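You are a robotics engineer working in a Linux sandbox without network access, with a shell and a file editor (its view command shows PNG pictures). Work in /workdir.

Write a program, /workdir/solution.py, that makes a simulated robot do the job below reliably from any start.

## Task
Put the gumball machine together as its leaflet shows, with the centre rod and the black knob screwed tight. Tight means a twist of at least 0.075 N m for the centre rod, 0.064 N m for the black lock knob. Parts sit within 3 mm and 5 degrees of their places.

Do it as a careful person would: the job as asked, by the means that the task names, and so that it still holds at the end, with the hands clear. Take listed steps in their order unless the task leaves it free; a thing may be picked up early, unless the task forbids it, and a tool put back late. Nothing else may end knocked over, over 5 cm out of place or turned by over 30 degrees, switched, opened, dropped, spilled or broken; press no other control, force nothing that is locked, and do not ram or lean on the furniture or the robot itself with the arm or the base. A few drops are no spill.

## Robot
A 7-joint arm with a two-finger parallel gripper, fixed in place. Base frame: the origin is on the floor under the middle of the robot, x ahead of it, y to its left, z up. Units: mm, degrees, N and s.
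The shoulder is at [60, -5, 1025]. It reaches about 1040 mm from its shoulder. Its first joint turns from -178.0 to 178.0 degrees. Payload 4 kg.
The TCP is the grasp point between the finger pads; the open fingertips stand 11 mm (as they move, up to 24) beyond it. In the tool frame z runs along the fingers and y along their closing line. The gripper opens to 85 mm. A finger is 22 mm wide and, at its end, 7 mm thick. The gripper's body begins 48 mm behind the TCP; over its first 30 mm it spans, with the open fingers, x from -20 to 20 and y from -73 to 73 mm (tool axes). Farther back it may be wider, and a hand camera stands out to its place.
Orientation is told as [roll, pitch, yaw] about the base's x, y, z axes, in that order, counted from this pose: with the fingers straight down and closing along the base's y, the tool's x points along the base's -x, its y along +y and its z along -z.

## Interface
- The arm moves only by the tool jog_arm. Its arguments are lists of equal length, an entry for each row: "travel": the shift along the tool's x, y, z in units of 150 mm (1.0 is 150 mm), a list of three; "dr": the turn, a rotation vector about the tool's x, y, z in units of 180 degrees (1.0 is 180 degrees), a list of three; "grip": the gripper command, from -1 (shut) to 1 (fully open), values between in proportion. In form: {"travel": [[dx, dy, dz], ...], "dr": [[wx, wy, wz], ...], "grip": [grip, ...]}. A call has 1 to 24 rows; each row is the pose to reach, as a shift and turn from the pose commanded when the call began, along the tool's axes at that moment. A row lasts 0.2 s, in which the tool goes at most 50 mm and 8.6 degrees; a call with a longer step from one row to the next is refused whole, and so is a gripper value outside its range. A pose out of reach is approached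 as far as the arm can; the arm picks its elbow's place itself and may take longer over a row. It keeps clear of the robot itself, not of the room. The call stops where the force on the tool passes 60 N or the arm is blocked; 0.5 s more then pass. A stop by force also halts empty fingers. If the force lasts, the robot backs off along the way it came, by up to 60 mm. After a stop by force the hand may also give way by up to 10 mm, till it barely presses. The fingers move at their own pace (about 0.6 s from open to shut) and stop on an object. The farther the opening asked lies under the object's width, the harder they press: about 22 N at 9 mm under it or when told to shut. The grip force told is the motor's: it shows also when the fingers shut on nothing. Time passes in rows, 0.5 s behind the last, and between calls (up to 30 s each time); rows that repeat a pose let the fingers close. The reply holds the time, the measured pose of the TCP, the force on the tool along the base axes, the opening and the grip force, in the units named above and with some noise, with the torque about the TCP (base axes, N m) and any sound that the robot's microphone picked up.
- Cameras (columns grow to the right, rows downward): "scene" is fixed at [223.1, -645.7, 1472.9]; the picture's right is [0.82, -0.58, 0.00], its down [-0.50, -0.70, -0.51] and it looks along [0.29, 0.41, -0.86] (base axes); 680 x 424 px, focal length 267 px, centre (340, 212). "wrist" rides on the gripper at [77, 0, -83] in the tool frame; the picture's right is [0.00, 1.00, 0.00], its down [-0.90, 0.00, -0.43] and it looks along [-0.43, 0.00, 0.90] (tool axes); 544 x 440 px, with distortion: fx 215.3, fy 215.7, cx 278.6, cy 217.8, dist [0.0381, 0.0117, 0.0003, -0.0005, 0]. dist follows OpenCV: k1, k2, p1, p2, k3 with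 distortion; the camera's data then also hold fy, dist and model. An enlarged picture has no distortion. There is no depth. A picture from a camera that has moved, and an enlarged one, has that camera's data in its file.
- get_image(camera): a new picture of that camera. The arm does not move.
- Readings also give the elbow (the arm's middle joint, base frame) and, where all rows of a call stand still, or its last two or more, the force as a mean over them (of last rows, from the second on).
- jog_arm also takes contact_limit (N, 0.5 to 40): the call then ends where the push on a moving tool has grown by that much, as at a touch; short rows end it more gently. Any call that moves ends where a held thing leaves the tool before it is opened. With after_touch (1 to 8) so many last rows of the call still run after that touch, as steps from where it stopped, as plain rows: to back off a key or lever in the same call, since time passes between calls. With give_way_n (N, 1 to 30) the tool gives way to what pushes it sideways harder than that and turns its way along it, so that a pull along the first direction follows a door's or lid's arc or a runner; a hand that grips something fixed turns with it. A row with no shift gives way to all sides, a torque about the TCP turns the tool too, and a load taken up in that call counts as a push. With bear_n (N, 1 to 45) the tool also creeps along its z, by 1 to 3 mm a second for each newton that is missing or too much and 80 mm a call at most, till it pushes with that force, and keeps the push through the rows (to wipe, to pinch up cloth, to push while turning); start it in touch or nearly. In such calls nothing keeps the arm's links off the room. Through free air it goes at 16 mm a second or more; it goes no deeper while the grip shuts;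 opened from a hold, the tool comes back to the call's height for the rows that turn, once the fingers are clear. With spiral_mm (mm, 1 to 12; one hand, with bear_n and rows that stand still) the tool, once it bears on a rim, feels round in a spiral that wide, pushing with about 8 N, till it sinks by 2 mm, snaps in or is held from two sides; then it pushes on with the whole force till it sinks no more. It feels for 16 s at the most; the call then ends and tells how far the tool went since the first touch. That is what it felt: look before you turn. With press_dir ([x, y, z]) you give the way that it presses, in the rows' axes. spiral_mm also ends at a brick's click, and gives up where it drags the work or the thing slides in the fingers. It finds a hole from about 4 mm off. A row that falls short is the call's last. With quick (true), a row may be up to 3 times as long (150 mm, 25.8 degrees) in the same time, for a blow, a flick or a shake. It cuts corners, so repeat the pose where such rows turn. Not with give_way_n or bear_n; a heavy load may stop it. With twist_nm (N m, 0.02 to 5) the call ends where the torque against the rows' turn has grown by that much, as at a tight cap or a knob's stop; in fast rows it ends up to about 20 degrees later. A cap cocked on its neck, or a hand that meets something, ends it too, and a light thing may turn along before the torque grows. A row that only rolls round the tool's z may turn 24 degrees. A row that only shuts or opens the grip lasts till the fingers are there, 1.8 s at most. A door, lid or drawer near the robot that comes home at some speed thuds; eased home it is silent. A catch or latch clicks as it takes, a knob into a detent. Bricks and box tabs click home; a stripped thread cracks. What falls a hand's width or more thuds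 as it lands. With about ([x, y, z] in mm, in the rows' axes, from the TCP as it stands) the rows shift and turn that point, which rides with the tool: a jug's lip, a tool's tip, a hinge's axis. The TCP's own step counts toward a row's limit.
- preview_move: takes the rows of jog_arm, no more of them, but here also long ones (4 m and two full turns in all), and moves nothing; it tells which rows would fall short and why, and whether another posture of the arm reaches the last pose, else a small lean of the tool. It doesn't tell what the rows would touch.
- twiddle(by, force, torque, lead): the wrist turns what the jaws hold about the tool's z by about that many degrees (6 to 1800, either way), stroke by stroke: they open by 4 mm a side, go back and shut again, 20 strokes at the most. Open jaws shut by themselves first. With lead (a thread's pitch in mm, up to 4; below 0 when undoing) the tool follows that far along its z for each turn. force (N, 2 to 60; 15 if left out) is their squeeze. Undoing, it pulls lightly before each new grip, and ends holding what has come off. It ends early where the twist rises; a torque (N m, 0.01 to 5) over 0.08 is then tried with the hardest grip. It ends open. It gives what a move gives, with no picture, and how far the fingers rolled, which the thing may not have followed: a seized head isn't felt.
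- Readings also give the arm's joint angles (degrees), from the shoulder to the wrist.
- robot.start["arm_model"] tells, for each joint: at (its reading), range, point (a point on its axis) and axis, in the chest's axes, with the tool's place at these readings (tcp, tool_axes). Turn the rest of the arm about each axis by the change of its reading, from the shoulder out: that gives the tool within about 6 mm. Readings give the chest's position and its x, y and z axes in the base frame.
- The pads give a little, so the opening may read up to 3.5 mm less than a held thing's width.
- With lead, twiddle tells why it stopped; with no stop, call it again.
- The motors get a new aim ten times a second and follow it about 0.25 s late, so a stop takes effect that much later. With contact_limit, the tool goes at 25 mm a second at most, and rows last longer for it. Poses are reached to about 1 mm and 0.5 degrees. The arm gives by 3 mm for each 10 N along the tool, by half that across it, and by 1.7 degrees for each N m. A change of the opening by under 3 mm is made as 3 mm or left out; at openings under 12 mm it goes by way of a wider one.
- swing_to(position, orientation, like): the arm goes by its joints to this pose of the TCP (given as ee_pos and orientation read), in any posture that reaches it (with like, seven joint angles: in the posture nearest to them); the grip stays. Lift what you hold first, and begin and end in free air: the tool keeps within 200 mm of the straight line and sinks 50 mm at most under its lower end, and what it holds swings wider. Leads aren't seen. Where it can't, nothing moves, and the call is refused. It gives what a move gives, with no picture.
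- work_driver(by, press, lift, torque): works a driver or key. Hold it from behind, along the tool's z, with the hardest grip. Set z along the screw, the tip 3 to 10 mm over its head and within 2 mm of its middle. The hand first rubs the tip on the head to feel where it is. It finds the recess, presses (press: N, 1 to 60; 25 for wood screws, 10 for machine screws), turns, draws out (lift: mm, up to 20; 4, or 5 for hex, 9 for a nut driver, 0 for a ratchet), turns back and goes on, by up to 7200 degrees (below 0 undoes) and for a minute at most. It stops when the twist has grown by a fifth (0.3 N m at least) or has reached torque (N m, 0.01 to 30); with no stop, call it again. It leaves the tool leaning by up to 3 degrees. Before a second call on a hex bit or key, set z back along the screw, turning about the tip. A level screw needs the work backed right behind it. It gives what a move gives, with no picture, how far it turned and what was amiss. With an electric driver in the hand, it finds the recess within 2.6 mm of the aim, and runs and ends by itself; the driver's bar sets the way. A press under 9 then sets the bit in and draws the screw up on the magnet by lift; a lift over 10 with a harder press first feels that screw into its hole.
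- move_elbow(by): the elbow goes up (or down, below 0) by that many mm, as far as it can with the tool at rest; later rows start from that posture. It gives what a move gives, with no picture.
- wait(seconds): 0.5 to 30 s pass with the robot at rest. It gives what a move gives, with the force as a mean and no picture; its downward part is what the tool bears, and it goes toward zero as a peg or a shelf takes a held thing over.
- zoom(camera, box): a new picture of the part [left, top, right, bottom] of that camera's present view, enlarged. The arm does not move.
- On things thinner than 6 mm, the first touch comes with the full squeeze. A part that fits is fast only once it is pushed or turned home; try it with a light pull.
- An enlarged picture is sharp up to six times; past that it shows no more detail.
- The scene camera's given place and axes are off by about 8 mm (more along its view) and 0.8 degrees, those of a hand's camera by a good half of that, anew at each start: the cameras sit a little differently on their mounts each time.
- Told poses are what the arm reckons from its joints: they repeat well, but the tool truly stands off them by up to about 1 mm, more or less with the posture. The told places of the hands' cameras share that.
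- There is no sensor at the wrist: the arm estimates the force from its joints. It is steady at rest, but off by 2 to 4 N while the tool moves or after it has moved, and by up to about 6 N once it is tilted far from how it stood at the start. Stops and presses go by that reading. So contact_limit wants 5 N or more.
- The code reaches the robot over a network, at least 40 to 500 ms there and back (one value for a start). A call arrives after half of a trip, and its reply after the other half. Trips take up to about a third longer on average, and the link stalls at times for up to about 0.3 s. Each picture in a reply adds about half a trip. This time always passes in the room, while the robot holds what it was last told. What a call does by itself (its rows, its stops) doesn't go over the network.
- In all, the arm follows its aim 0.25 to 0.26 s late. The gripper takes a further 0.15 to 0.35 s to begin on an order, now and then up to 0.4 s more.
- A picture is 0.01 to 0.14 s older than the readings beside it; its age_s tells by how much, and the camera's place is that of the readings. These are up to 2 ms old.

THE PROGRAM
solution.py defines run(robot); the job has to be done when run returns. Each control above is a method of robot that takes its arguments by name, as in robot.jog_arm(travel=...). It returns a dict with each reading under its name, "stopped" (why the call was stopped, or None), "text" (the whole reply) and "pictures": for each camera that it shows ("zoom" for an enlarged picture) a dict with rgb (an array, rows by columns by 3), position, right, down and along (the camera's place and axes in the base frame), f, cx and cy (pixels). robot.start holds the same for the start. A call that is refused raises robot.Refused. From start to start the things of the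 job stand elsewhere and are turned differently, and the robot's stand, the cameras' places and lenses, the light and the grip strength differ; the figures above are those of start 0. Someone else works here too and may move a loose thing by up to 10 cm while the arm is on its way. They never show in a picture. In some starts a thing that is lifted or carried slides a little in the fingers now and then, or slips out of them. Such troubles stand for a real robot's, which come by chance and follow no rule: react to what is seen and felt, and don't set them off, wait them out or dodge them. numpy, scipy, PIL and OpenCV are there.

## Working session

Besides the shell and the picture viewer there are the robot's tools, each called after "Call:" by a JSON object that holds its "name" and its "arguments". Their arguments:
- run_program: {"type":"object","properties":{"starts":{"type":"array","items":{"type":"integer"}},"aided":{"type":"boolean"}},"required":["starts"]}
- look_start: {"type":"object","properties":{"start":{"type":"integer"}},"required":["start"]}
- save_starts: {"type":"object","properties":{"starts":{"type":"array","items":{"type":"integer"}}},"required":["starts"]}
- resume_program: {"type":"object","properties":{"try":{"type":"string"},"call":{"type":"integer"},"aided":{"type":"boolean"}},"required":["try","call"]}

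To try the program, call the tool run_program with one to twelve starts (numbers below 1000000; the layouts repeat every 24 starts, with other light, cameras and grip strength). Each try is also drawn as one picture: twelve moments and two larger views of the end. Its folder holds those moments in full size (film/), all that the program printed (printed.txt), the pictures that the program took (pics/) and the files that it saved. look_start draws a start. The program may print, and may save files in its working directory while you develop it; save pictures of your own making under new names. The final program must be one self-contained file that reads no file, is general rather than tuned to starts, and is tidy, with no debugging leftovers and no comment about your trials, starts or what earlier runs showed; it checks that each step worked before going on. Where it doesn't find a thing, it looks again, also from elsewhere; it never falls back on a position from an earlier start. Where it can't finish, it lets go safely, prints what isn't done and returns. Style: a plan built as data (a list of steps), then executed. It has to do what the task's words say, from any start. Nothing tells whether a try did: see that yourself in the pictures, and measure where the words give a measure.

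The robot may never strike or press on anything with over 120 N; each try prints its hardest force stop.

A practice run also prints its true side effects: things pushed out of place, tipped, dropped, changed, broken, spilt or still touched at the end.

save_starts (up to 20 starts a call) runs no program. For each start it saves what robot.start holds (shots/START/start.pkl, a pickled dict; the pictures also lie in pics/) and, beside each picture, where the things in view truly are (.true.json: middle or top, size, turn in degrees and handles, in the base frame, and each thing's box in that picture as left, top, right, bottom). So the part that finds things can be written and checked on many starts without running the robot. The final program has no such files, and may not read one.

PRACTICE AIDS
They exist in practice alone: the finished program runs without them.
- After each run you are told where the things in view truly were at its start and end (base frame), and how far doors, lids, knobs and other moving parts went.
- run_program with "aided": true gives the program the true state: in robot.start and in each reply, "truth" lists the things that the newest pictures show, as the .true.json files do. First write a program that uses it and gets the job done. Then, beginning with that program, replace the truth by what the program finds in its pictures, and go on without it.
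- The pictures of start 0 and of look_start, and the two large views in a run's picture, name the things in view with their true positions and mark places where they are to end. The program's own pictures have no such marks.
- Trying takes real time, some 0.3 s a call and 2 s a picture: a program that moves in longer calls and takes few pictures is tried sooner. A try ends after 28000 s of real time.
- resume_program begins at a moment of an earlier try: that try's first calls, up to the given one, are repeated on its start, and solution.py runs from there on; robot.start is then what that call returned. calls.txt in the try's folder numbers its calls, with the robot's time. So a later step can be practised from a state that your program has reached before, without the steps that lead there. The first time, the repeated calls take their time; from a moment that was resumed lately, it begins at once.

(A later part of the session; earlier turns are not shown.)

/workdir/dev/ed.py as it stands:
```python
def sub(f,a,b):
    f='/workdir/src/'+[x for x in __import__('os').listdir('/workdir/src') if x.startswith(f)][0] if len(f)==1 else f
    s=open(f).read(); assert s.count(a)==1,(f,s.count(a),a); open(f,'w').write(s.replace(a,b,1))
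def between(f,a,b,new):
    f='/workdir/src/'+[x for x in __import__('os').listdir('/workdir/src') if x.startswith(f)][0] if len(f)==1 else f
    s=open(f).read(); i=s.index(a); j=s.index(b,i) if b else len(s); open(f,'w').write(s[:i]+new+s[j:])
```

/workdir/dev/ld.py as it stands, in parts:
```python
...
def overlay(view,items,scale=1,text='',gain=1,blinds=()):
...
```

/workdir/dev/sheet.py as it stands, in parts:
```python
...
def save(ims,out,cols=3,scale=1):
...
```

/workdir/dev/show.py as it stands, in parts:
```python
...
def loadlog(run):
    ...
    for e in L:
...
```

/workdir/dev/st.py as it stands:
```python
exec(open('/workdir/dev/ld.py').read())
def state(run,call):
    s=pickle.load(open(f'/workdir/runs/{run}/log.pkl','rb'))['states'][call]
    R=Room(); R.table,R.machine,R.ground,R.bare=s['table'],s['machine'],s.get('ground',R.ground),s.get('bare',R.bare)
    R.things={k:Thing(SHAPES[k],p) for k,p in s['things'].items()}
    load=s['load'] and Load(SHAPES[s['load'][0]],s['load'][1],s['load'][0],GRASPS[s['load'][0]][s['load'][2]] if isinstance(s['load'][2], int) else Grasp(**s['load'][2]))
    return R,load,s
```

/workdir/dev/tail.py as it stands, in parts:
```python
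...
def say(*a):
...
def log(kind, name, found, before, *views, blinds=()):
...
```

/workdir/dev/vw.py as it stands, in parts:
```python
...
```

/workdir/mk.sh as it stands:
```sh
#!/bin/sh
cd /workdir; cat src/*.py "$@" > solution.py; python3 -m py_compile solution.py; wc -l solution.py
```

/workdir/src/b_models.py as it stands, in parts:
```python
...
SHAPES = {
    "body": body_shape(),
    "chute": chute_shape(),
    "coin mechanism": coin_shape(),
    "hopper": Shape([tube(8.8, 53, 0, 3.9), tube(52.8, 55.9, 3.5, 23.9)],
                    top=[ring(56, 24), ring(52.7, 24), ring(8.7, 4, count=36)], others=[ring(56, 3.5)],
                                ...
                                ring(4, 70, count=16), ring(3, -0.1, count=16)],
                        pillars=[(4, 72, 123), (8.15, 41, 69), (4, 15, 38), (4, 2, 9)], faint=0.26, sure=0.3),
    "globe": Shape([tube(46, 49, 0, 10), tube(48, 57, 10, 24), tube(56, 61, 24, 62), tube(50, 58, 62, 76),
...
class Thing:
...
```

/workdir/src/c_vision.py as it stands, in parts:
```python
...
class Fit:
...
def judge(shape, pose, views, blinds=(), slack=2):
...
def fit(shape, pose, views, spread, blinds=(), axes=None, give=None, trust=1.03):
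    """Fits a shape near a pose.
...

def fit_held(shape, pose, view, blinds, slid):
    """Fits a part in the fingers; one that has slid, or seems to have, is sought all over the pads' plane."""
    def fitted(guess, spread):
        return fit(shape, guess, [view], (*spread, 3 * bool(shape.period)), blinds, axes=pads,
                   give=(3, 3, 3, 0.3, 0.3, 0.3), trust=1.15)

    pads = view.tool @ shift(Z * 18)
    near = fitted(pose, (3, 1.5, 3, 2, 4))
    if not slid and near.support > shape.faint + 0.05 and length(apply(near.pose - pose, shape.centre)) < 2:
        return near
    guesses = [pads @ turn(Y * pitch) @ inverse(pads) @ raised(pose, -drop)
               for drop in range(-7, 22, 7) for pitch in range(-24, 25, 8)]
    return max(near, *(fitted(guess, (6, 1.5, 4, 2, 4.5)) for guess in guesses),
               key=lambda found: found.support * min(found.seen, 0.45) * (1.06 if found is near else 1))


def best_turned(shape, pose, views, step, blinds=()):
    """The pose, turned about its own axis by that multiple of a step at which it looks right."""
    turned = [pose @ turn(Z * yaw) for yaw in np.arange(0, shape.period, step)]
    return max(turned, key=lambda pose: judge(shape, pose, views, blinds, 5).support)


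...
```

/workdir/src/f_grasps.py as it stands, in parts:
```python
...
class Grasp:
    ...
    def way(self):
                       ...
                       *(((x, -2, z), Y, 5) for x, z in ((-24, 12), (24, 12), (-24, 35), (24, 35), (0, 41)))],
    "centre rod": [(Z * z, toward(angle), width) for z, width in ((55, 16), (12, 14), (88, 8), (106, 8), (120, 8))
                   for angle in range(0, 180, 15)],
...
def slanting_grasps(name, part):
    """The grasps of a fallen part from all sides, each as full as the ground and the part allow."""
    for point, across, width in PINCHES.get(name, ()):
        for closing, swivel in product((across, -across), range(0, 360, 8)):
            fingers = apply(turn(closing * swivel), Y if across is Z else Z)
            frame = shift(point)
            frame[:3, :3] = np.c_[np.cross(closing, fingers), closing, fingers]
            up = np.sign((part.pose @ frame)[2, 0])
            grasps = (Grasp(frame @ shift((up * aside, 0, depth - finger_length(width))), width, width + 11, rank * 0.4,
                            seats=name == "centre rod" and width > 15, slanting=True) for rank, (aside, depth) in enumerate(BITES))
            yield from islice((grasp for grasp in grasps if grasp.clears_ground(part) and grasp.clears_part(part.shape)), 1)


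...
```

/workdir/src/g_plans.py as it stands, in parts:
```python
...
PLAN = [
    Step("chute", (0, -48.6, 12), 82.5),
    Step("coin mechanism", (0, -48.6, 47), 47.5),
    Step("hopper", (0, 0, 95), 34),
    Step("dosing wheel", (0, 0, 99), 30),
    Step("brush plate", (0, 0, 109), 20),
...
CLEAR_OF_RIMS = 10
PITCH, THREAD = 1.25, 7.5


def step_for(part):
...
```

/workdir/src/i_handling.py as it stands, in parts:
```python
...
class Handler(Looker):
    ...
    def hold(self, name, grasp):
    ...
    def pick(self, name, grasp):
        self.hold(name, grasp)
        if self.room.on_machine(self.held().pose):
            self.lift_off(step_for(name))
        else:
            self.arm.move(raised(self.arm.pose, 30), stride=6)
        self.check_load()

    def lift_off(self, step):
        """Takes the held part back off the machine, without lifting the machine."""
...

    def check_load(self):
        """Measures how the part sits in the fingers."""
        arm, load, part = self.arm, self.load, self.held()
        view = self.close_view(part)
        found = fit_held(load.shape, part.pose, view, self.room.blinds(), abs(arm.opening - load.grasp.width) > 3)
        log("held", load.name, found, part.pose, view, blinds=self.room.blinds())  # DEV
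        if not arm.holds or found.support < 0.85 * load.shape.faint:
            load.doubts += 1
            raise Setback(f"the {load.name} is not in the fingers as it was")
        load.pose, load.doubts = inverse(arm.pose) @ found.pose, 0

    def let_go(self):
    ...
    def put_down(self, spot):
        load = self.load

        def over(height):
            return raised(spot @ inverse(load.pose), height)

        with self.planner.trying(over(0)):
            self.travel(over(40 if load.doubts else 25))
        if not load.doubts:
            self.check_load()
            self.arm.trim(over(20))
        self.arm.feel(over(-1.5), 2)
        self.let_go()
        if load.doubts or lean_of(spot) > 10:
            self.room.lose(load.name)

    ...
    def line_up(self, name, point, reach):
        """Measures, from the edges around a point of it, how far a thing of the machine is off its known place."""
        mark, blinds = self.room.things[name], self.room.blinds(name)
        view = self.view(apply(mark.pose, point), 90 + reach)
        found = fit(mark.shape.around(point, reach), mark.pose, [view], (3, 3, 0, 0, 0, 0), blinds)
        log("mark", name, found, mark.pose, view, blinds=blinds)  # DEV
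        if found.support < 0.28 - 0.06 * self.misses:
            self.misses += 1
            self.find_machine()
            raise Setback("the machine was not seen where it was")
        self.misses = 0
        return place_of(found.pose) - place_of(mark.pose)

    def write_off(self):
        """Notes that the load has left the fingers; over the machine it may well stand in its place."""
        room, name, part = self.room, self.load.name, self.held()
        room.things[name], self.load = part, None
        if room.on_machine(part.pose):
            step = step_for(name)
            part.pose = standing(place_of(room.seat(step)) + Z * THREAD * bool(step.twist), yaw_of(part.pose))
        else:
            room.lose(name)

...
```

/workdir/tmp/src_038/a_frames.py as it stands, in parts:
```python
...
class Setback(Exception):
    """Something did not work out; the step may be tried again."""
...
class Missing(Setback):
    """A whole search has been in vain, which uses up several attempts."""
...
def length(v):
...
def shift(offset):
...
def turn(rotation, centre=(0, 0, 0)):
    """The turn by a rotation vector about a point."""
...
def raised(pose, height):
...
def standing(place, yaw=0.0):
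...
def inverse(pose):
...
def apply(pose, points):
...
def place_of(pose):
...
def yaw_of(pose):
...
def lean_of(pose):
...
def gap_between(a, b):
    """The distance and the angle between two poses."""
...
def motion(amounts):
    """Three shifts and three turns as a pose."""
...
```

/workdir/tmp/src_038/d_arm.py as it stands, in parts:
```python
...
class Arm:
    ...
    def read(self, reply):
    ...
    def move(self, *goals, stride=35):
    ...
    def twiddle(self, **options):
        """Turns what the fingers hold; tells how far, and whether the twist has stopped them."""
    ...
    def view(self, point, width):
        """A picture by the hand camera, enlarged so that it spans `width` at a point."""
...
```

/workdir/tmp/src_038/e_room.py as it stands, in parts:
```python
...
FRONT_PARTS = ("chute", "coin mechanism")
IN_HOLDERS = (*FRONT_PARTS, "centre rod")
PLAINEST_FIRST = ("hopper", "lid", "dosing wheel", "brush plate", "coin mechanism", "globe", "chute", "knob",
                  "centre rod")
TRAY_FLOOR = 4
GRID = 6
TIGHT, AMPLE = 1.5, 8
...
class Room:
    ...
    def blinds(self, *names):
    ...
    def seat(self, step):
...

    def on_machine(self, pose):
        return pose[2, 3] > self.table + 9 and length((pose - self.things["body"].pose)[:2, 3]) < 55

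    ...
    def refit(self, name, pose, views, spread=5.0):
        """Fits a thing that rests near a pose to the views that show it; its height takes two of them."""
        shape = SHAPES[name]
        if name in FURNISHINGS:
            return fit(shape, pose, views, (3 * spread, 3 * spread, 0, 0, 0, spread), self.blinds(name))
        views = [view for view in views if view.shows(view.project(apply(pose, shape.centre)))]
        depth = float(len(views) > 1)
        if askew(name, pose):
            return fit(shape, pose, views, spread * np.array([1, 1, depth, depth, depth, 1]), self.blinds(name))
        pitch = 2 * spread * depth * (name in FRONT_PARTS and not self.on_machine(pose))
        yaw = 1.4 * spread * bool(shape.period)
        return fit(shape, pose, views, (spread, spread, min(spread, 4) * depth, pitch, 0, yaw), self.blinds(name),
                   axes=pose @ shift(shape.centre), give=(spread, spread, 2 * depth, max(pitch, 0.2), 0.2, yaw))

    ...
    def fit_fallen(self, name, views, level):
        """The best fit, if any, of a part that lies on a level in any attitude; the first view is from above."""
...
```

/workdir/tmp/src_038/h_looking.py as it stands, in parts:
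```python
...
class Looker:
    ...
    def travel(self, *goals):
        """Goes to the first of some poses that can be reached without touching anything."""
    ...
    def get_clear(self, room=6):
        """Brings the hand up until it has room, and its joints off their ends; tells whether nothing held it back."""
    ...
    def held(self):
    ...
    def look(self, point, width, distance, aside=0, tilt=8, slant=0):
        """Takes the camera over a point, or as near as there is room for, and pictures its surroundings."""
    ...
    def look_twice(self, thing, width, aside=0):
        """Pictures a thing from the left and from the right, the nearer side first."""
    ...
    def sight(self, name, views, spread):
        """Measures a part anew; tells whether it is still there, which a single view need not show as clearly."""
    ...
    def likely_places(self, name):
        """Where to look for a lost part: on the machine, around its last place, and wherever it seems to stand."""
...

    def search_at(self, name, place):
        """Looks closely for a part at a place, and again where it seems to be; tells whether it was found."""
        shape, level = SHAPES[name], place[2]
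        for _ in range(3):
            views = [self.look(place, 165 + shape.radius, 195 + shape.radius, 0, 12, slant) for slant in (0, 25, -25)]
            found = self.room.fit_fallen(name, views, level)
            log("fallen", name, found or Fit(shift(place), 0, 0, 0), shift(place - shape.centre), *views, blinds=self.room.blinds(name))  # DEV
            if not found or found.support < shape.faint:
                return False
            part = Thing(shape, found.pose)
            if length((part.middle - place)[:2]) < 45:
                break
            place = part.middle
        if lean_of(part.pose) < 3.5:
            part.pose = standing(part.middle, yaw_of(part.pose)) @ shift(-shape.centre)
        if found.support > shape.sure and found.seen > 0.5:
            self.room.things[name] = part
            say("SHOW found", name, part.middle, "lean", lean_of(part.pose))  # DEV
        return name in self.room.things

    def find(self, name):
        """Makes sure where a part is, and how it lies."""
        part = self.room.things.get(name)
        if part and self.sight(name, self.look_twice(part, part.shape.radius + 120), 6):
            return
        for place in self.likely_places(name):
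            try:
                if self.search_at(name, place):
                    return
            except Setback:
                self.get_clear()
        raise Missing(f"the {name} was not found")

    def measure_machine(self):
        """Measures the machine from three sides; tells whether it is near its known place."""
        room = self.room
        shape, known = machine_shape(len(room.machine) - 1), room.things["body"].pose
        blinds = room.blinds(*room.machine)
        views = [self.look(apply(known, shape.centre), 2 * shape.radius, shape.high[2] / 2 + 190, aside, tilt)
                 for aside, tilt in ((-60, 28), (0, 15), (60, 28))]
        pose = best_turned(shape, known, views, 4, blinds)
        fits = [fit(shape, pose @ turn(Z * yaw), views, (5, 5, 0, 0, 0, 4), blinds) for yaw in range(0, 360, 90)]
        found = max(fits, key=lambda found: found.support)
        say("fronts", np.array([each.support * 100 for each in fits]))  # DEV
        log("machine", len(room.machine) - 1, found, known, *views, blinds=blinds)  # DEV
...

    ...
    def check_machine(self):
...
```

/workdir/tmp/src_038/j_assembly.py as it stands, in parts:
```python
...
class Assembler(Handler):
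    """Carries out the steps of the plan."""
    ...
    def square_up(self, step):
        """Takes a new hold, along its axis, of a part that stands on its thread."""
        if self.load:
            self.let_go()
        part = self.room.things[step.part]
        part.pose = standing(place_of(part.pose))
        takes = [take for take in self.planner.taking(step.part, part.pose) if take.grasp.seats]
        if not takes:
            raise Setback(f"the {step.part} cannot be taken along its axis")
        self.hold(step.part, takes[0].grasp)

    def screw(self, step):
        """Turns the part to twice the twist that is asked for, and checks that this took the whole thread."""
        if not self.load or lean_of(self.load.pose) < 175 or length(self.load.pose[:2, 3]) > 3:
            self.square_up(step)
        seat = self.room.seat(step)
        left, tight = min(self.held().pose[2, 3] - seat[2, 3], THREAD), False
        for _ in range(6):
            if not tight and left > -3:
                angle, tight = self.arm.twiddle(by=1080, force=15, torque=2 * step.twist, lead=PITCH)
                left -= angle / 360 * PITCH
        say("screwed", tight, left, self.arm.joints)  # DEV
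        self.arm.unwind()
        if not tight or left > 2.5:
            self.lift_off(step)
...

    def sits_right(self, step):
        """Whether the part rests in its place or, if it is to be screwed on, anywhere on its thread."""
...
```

```bash
cd /workdir; cat > tmp/e.py <<'E'
exec(open('/workdir/dev/ed.py').read())
between('c','def fit_held(','def best_turned(','''def fit_held(shape, pose, view, blinds, slid):
    """Fits a part in the fingers; one that has slid, or seems to have, is sought all over the pads' plane."""
    def fitted(guess, spread):
        return fit(shape, guess, [view], (*spread, 3 * bool(shape.period)), blinds, axes=pads,
                   give=(3, 3, 3, 0.3, 0.3, 0.3), trust=1.15)

    def credit(found):
        return found.support * min(found.seen, 0.45) * (1 - gap_between(pose, found.pose)[1] / 300)

    pads = view.tool @ shift(Z * 18)
    near = fitted(pose, (3, 1.5, 3, 2, 4))
    if not slid and near.support > shape.faint + 0.07 and length(apply(near.pose - pose, shape.centre)) < 2.5:
        return near
    far = max((fitted(pads @ turn(Y * pitch) @ inverse(pads) @ raised(pose, -drop), (6, 1.5, 4, 2, 4.5))
               for drop in range(-7, 22, 7) for pitch in range(-24, 25, 8)), key=credit)
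    return far if credit(far) > credit(near) * (1.03 if slid else 1.17) else near


''')
# lift clear again after a slide
sub('i','''        self.hold(name, grasp)
        if self.room.on_machine(self.held().pose):
            self.lift_off(step_for(name))
        else:
            self.arm.move(raised(self.arm.pose, 30), stride=6)
        self.check_load()
''','''        """Takes a part and lifts it clear, the higher if it slides on the way."""
        self.hold(name, grasp)
        if self.room.on_machine(self.held().pose):
            self.lift_off(step_for(name))
        else:
            self.arm.move(raised(self.arm.pose, 30), stride=6)
        level = self.held().bottom
        self.check_load()
        if self.held().bottom < level - 4:
            self.arm.move(raised(self.arm.pose, level - self.held().bottom), stride=6)
''')
# stuck parts, and parts assumed in their seats
sub('i','''            self.let_go()
            raise Setback(f"the {step.part} is stuck")''','''            self.let_go()
            self.room.assume_seated(step)
            raise Setback(f"the {step.part} is stuck")''')
sub('i','''            step = step_for(name)
            part.pose = standing(place_of(room.seat(step)) + Z * THREAD * bool(step.twist), yaw_of(part.pose))
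''','''            room.assume_seated(step_for(name))
''')
sub('e','''    def on_machine(self''','''    def assume_seated(self, step):
        """Notes, for the camera to bear out, that a part stands in its seat or on its thread."""
        part = self.things[step.part]
        part.pose = standing(place_of(self.seat(step)) + Z * THREAD * bool(step.twist), yaw_of(part.pose))

    def on_machine(self''')
sub('e','''        return fit(shape, pose, views, (spread, spread, min(spread, 4) * depth, pitch, 0, yaw), self.blinds(name),''',
'''        rise = THREAD if name in SCREWED and self.on_machine(pose) else min(spread, 4)
        return fit(shape, pose, views, (spread, spread, rise * depth, pitch, 0, yaw), self.blinds(name),''')
sub('e','IN_HOLDERS = ','SCREWED = ("centre rod", "knob")\nIN_HOLDERS = ')
sub('g','PITCH, THREAD = 1.25, 7.5\n','')
sub('e','TRAY_FLOOR = 4\n','PITCH, THREAD = 1.25, 7.5\nTRAY_FLOOR = 4\n')
sub('j','''        if self.load:
            self.let_go()
        part = self.room.things[step.part]
        part.pose''','''        if self.load:
            self.let_go()
            self.room.assume_seated(step)
            self.find(step.part)
            if not self.sits_right(step):
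                raise Setback(f"the {step.part} does not stand on its thread")
        part = self.room.things[step.part]
        part.pose''')
sub('j','''        if not self.load or lean_of(self.load.pose) < 175 or length(self.load.pose[:2, 3]) > 3:
''','''        load = self.load
        if not load or lean_of(load.pose) < 175 or length(place_of(load.pose @ load.grasp.hand)) > 5 or self.has_slid():
''')
sub('j','''        left, tight = min(self.held().pose[2, 3] - seat[2, 3], THREAD), False
        for _ in range(6):
            if not tight and left > -3:
                angle, tight = self.arm.twiddle(by=1080, force=15, torque=2 * step.twist, lead=PITCH)
                left -= angle / 360 * PITCH
''','''        height, gone, tight = min(self.held().pose[2, 3] - seat[2, 3], THREAD), 0.0, False
        for _ in range(6):
            if not tight and gone < THREAD + 3:
                angle, tight = self.arm.twiddle(by=1080, force=15, torque=2 * step.twist, lead=PITCH)
                gone += angle / 360 * PITCH
        left = height - gone  # DEV
''')
sub('j','if not tight or left > 2.5:','if not tight or gone < height - 2.5:')
sub('i','''    def check_load(self):''','''    def has_slid(self):
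        """Whether the fingers have come onto a narrower or wider place of their load."""
        return abs(self.arm.opening - self.load.grasp.width) > 3

    def check_load(self):''')
sub('i','self.room.blinds(), abs(arm.opening - load.grasp.width) > 3)','self.room.blinds(), self.has_slid())')
# a mark that is hidden from the hand's pose
sub('i','''        if found.support < 0.28 - 0.06 * self.misses:''','''        if found.seen < 0.3:
            known = place_of(mark.pose).copy()
            self.check_machine()
            return place_of(mark.pose) - known
        if found.support < 0.28 - 0.06 * self.misses:''')
sub('f','((55, 16), (12, 14), (88, 8), (106, 8), (120, 8))','((55, 16), (27, 8), (84, 8), (102, 8), (120, 8))')
sub('f','''            up = np.sign((part.pose @ frame)[2, 0])
''','''            up, lever = np.sign((part.pose @ frame)[2, 0]), max(length(np.array(point) - part.shape.centre) - 20, 0)
''')
sub('f','''width, width + 11, rank * 0.4,
                            seats=name == "centre rod" and width > 15, slanting=True) for rank''','''width, width + 11,
                            rank * 0.4 + lever / 8, seats=name == "centre rod" and width > 15, slanting=True)
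                      for rank''')
E
python3 tmp/e.py; grep -n "def slanting_grasps" -A16 src/f_grasps.py; grep -n "def screw" -A22 src/j_assembly.py
```

```text
102:def slanting_grasps(name, part):
103-    """The grasps of a fallen part from all sides, each as full as the ground and the part allow."""
104-    for point, across, width in PINCHES.get(name, ()):
105-        for closing, swivel in product((across, -across), range(0, 360, 8)):
106-            fingers = apply(turn(closing * swivel), Y if across is Z else Z)
107-            frame = shift(point)
108-            frame[:3, :3] = np.c_[np.cross(closing, fingers), closing, fingers]
109-            up, lever = np.sign((part.pose @ frame)[2, 0]), max(length(np.array(point) - part.shape.centre) - 20, 0)
110-            grasps = (Grasp(frame @ shift((up * aside, 0, depth - finger_length(width))), width, width + 11,
111-                            rank * 0.4 + lever / 8, seats=name == "centre rod" and width > 15, slanting=True)
112-                      for rank, (aside, depth) in enumerate(BITES))
113-            yield from islice((grasp for grasp in grasps if grasp.clears_ground(part) and grasp.clears_part(part.shape)), 1)
114-
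115-
116-def leaning_in(grasp, lean):
117-    """The part's attitude when it leans so as to take that much off the hand's tilt."""
118-    return turn(unit(tilt_of(grasp.hand)) * -lean)
128:    def screw(self, step):
129-        """Turns the part to twice the twist that is asked for, and checks that this took the whole thread."""
130-        load = self.load
131-        if not load or lean_of(load.pose) < 175 or length(place_of(load.pose @ load.grasp.hand)) > 5 or self.has_slid():
132-            self.square_up(step)
133-        seat = self.room.seat(step)
134-        height, gone, tight = min(self.held().pose[2, 3] - seat[2, 3], THREAD), 0.0, False
135-        for _ in range(6):
136-            if not tight and gone < THREAD + 3:
137-                angle, tight = self.arm.twiddle(by=1080, force=15, torque=2 * step.twist, lead=PITCH)
138-                gone += angle / 360 * PITCH
139-        left = height - gone  # DEV
140-        say("screwed", tight, left, self.arm.joints)  # DEV
141-        self.arm.unwind()
142-        if not tight or gone < height - 2.5:
143-            self.lift_off(step)
144-            raise Setback(f"the {step.part} did not come tight in its place")
145-        self.load.pose = inverse(self.arm.pose) @ seat
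146-        self.let_go()
147-
148-    def sits_right(self, step):
149-        """Whether the part rests in its place or, if it is to be screwed on, anywhere on its thread."""
150-        part = self.room.things[step.part]
```

```bash
cd /workdir; rm -f tmp/a.png; python3 dev/show.py 038_start49 328,427 3
```

```text
(no output)
```

View /workdir/tmp/a.png

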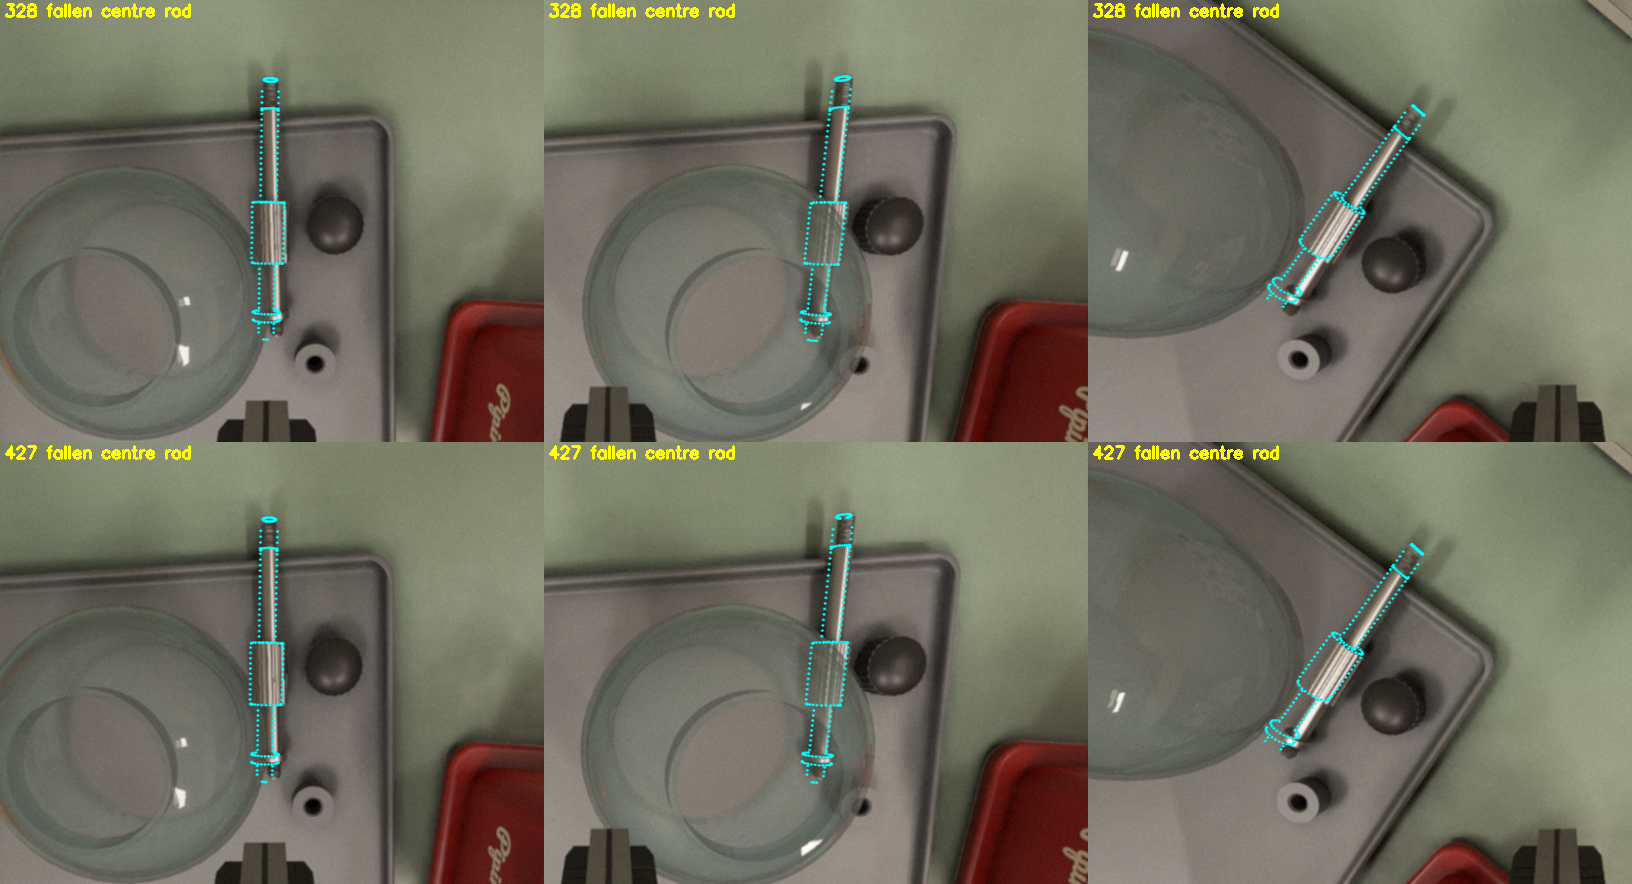

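```bash
cd /workdir; cat > tmp/t3.py <<'E'
exec(open('/workdir/dev/vw.py').read())
L=loadlog('038_start49'); sh=SHAPES['centre rod']; ims=[]
for c in (328,427):
    E=[e for e in L if e['call']==c and e['kind']=='fallen']; V=[e['view'] for e in E]; p=E[0]['pose']; B=E[0]['blinds']
    print(judge(sh,p,V,B).support, apply(p,[(0,0,0),(0,0,127)]))
    t0=time.time(); rng=np.random.default_rng(0); m=shift(apply(p,sh.centre))
    F=[fit(sh,m@motion(rng.uniform(-1,1,6)*(3,3,6,6,6,6))@inverse(m)@p,V,(3,3,3,4,4,4),B) for k in range(16)]
    F.sort(key=lambda f:-f.support); print(time.time()-t0)
    for f in F[:5]: print(round(f.support,3),round(f.merit), apply(f.pose,[(0,0,0),(0,0,127)]).ravel())
    ims+=[overlay(v,[(sh,F[0].pose)],2,blinds=B)[100:720,350:750] for v in V]
save(ims,'tmp/a.png',6)
E
rm -f tmp/a.png; python3 tmp/t3.py
```

```text
0.27929777228366276 [[ 408.39 -448.61  757.29]
 [ 483.47 -551.01  754.75]]
4.962442874908447
0.293 86 [ 408.77 -448.34  757.17  483.5  -551.02  756.11]
0.292 86 [ 408.81 -448.26  757.85  483.52 -550.94  755.88]
0.29 84 [ 408.53 -448.47  756.98  483.45 -551.01  755.66]
0.287 83 [ 408.56 -448.5   756.57  483.92 -550.72  757.13]
0.285 83 [ 404.21 -451.67  746.95  483.63 -550.3   756.6 ]
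0.2864590606315672 [[ 408.5  -448.76  757.78]
 [ 483.89 -550.91  754.67]]
5.156841039657593
0.296 88 [ 408.7  -448.62  757.7   484.4  -550.6   756.88]
0.295 88 [ 408.69 -448.67  757.31  484.31 -550.71  756.73]
0.293 85 [ 408.93 -448.38  758.63  484.27 -550.59  756.27]
0.29 85 [ 408.43 -448.83  757.14  484.71 -550.37  757.11]
0.289 84 [ 408.28 -448.94  757.06  484.91 -550.22  757.23]
```

View /workdir/tmp/a.png

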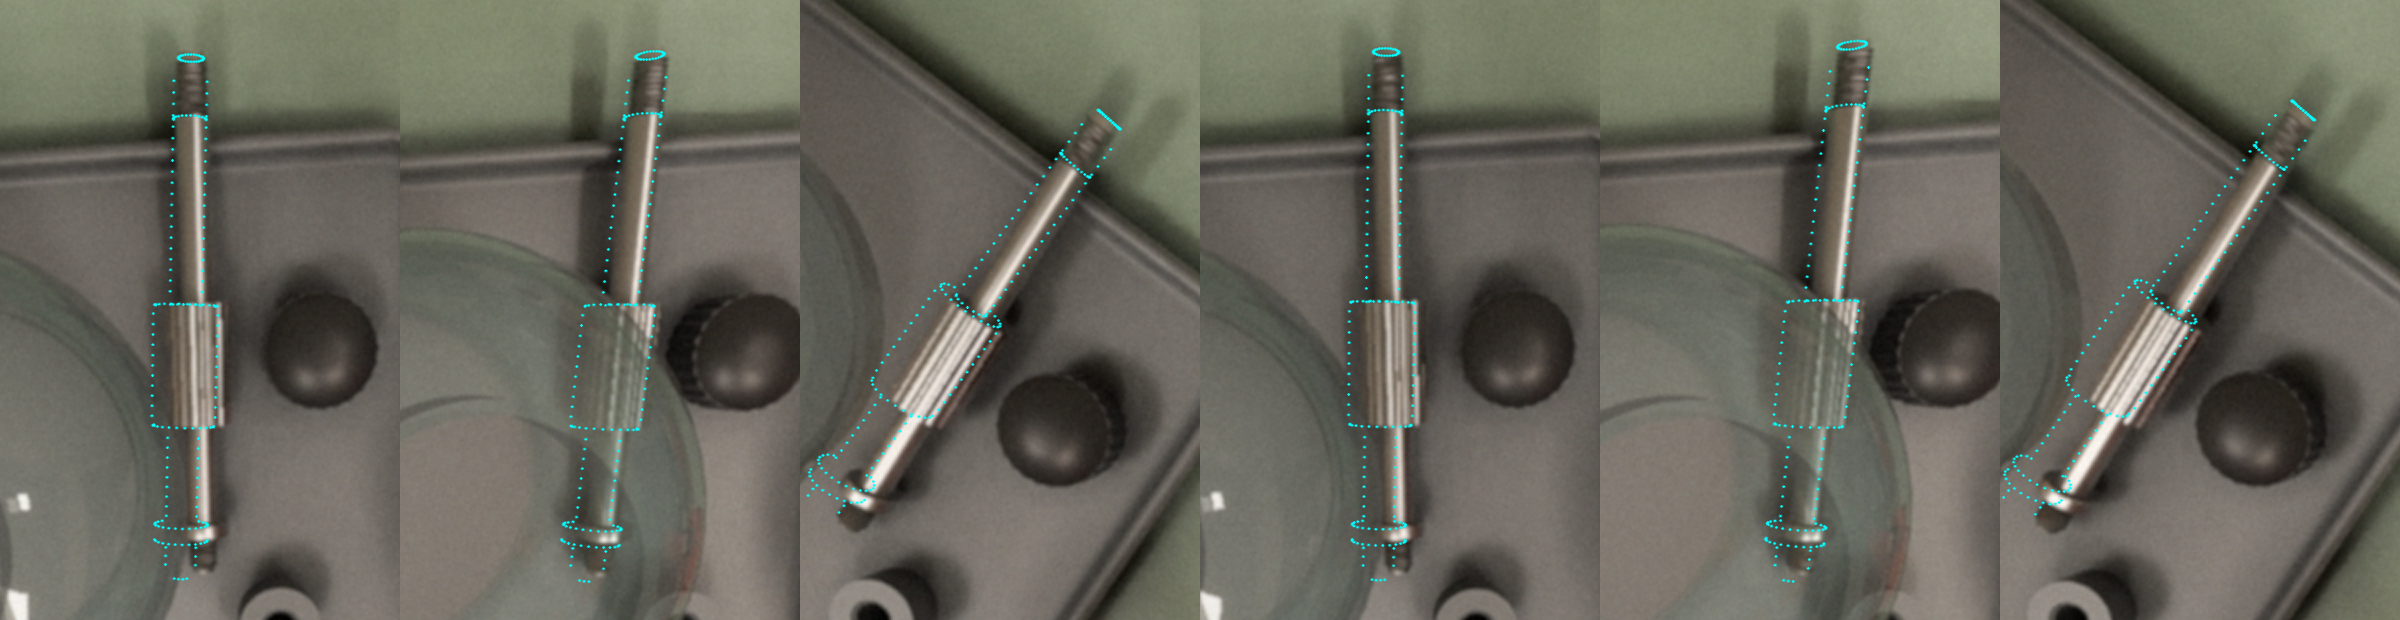

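```bash
cd /workdir; cat > tmp/e.py <<'E'
exec(open('/workdir/dev/ed.py').read())
between('h','    def search_at(','    def measure_machine','''    def search_at(self, name, place):
        """Looks closely for a part at a place, and again where it seems to be; gives its fit, if there is one."""
        shape, level = SHAPES[name], place[2]
        for _ in range(3):
            views = [self.look(place, 165 + shape.radius, 195 + shape.radius, 0, 12, slant) for slant in (0, 25, -25)]
            found = self.room.fit_fallen(name, views, level)
            log("fallen", name, found or Fit(shift(place), 0, 0, 0), shift(place - shape.centre), *views, blinds=self.room.blinds(name))  # DEV
            if not found or found.support < shape.faint:
                return []
            middle = apply(found.pose, shape.centre)
            if length((middle - place)[:2]) < 45:
                break
            place = middle
        if lean_of(found.pose) < 3.5:
            found.pose = standing(middle, yaw_of(found.pose)) @ shift(-shape.centre)
        return [found] if found.seen > 0.5 else []

    def find(self, name):
        """Makes sure where a part is, and how it lies; a doubtful find counts only when all places are searched."""
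        part, fits = self.room.things.get(name), []
        if part and self.sight(name, self.look_twice(part, part.shape.radius + 120), 6):
            return
        for place in self.likely_places(name):
            try:
                fits += self.search_at(name, place)
            except Setback:
                self.get_clear()
            if fits and fits[-1].support > SHAPES[name].sure:
                break
        if not fits:
            raise Missing(f"the {name} was not found")
        self.room.things[name] = Thing(SHAPES[name], max(fits, key=lambda found: found.support).pose)
        say("SHOW found", name, self.room.things[name].middle, "lean", lean_of(self.room.things[name].pose))  # DEV

''')
sub('b','faint=0.26, sure=0.3)','faint=0.255, sure=0.3)')
E
python3 tmp/e.py; cat > dev/drops.py <<'E'
import json as _json, glob as _glob
def _start_of(robot):
    for n in WHAT:
        for f in _glob.glob(f'/workdir/runs/*_start{n}/pics/000_scene.json')[:1] + _glob.glob(f'/workdir/shots/{n}/pics/*scene.json')[:1]:
            if np.allclose(_json.load(open(f))['position'], robot.start['pictures']['scene']['position'], atol=0.2): return n
_approach, _dropped = Assembler.approach, set()
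def _dropping(job, step):
    arm, room = job.arm, job.room
    rng = np.random.default_rng(int(abs(arm.mount[0, 3]) * 1000) + PLAN.index(step))
    if step.part not in _dropped and step.part.split()[-1] in WHAT.get(_start_of(arm.robot), ""):
        _dropped.add(step.part)
        real = arm.robot.jog_arm
        def once(travel, dr, grip, **kw):
            del arm.robot.jog_arm
            k = min(int(rng.integers(2, 7)), len(grip) - 1)
            real_rows = min(k + 4, len(grip))
            arm.read(real(travel=travel[:real_rows], dr=dr[:real_rows], grip=[g if i < k - 2 else 2 * (arm.opening + 10) / 85.2 - 1 for i, g in enumerate(grip[:real_rows])], **kw))
            raise Setback(f"DROP {step.part}")
        arm.robot.jog_arm = once
    return _approach(job, step)
Assembler.approach = _dropping
E
ls runs/038_start48/pics | head -3; cat > tmp/what.py <<'E'
WHAT = {48: "", 59: "", 29: "", 58: "", 33: "chute", 50: "knob", 52: "knob", 61: "chute mechanism", 62: "chute mechanism", 63: "chute mechanism", 49: "chute mechanism", 51: "chute mechanism"}
E
./mk.sh dev/tail.py tmp/what.py dev/drops.py
```

```text
000_scene.json
000_scene.png
000_wrist.json
2330 solution.py
```

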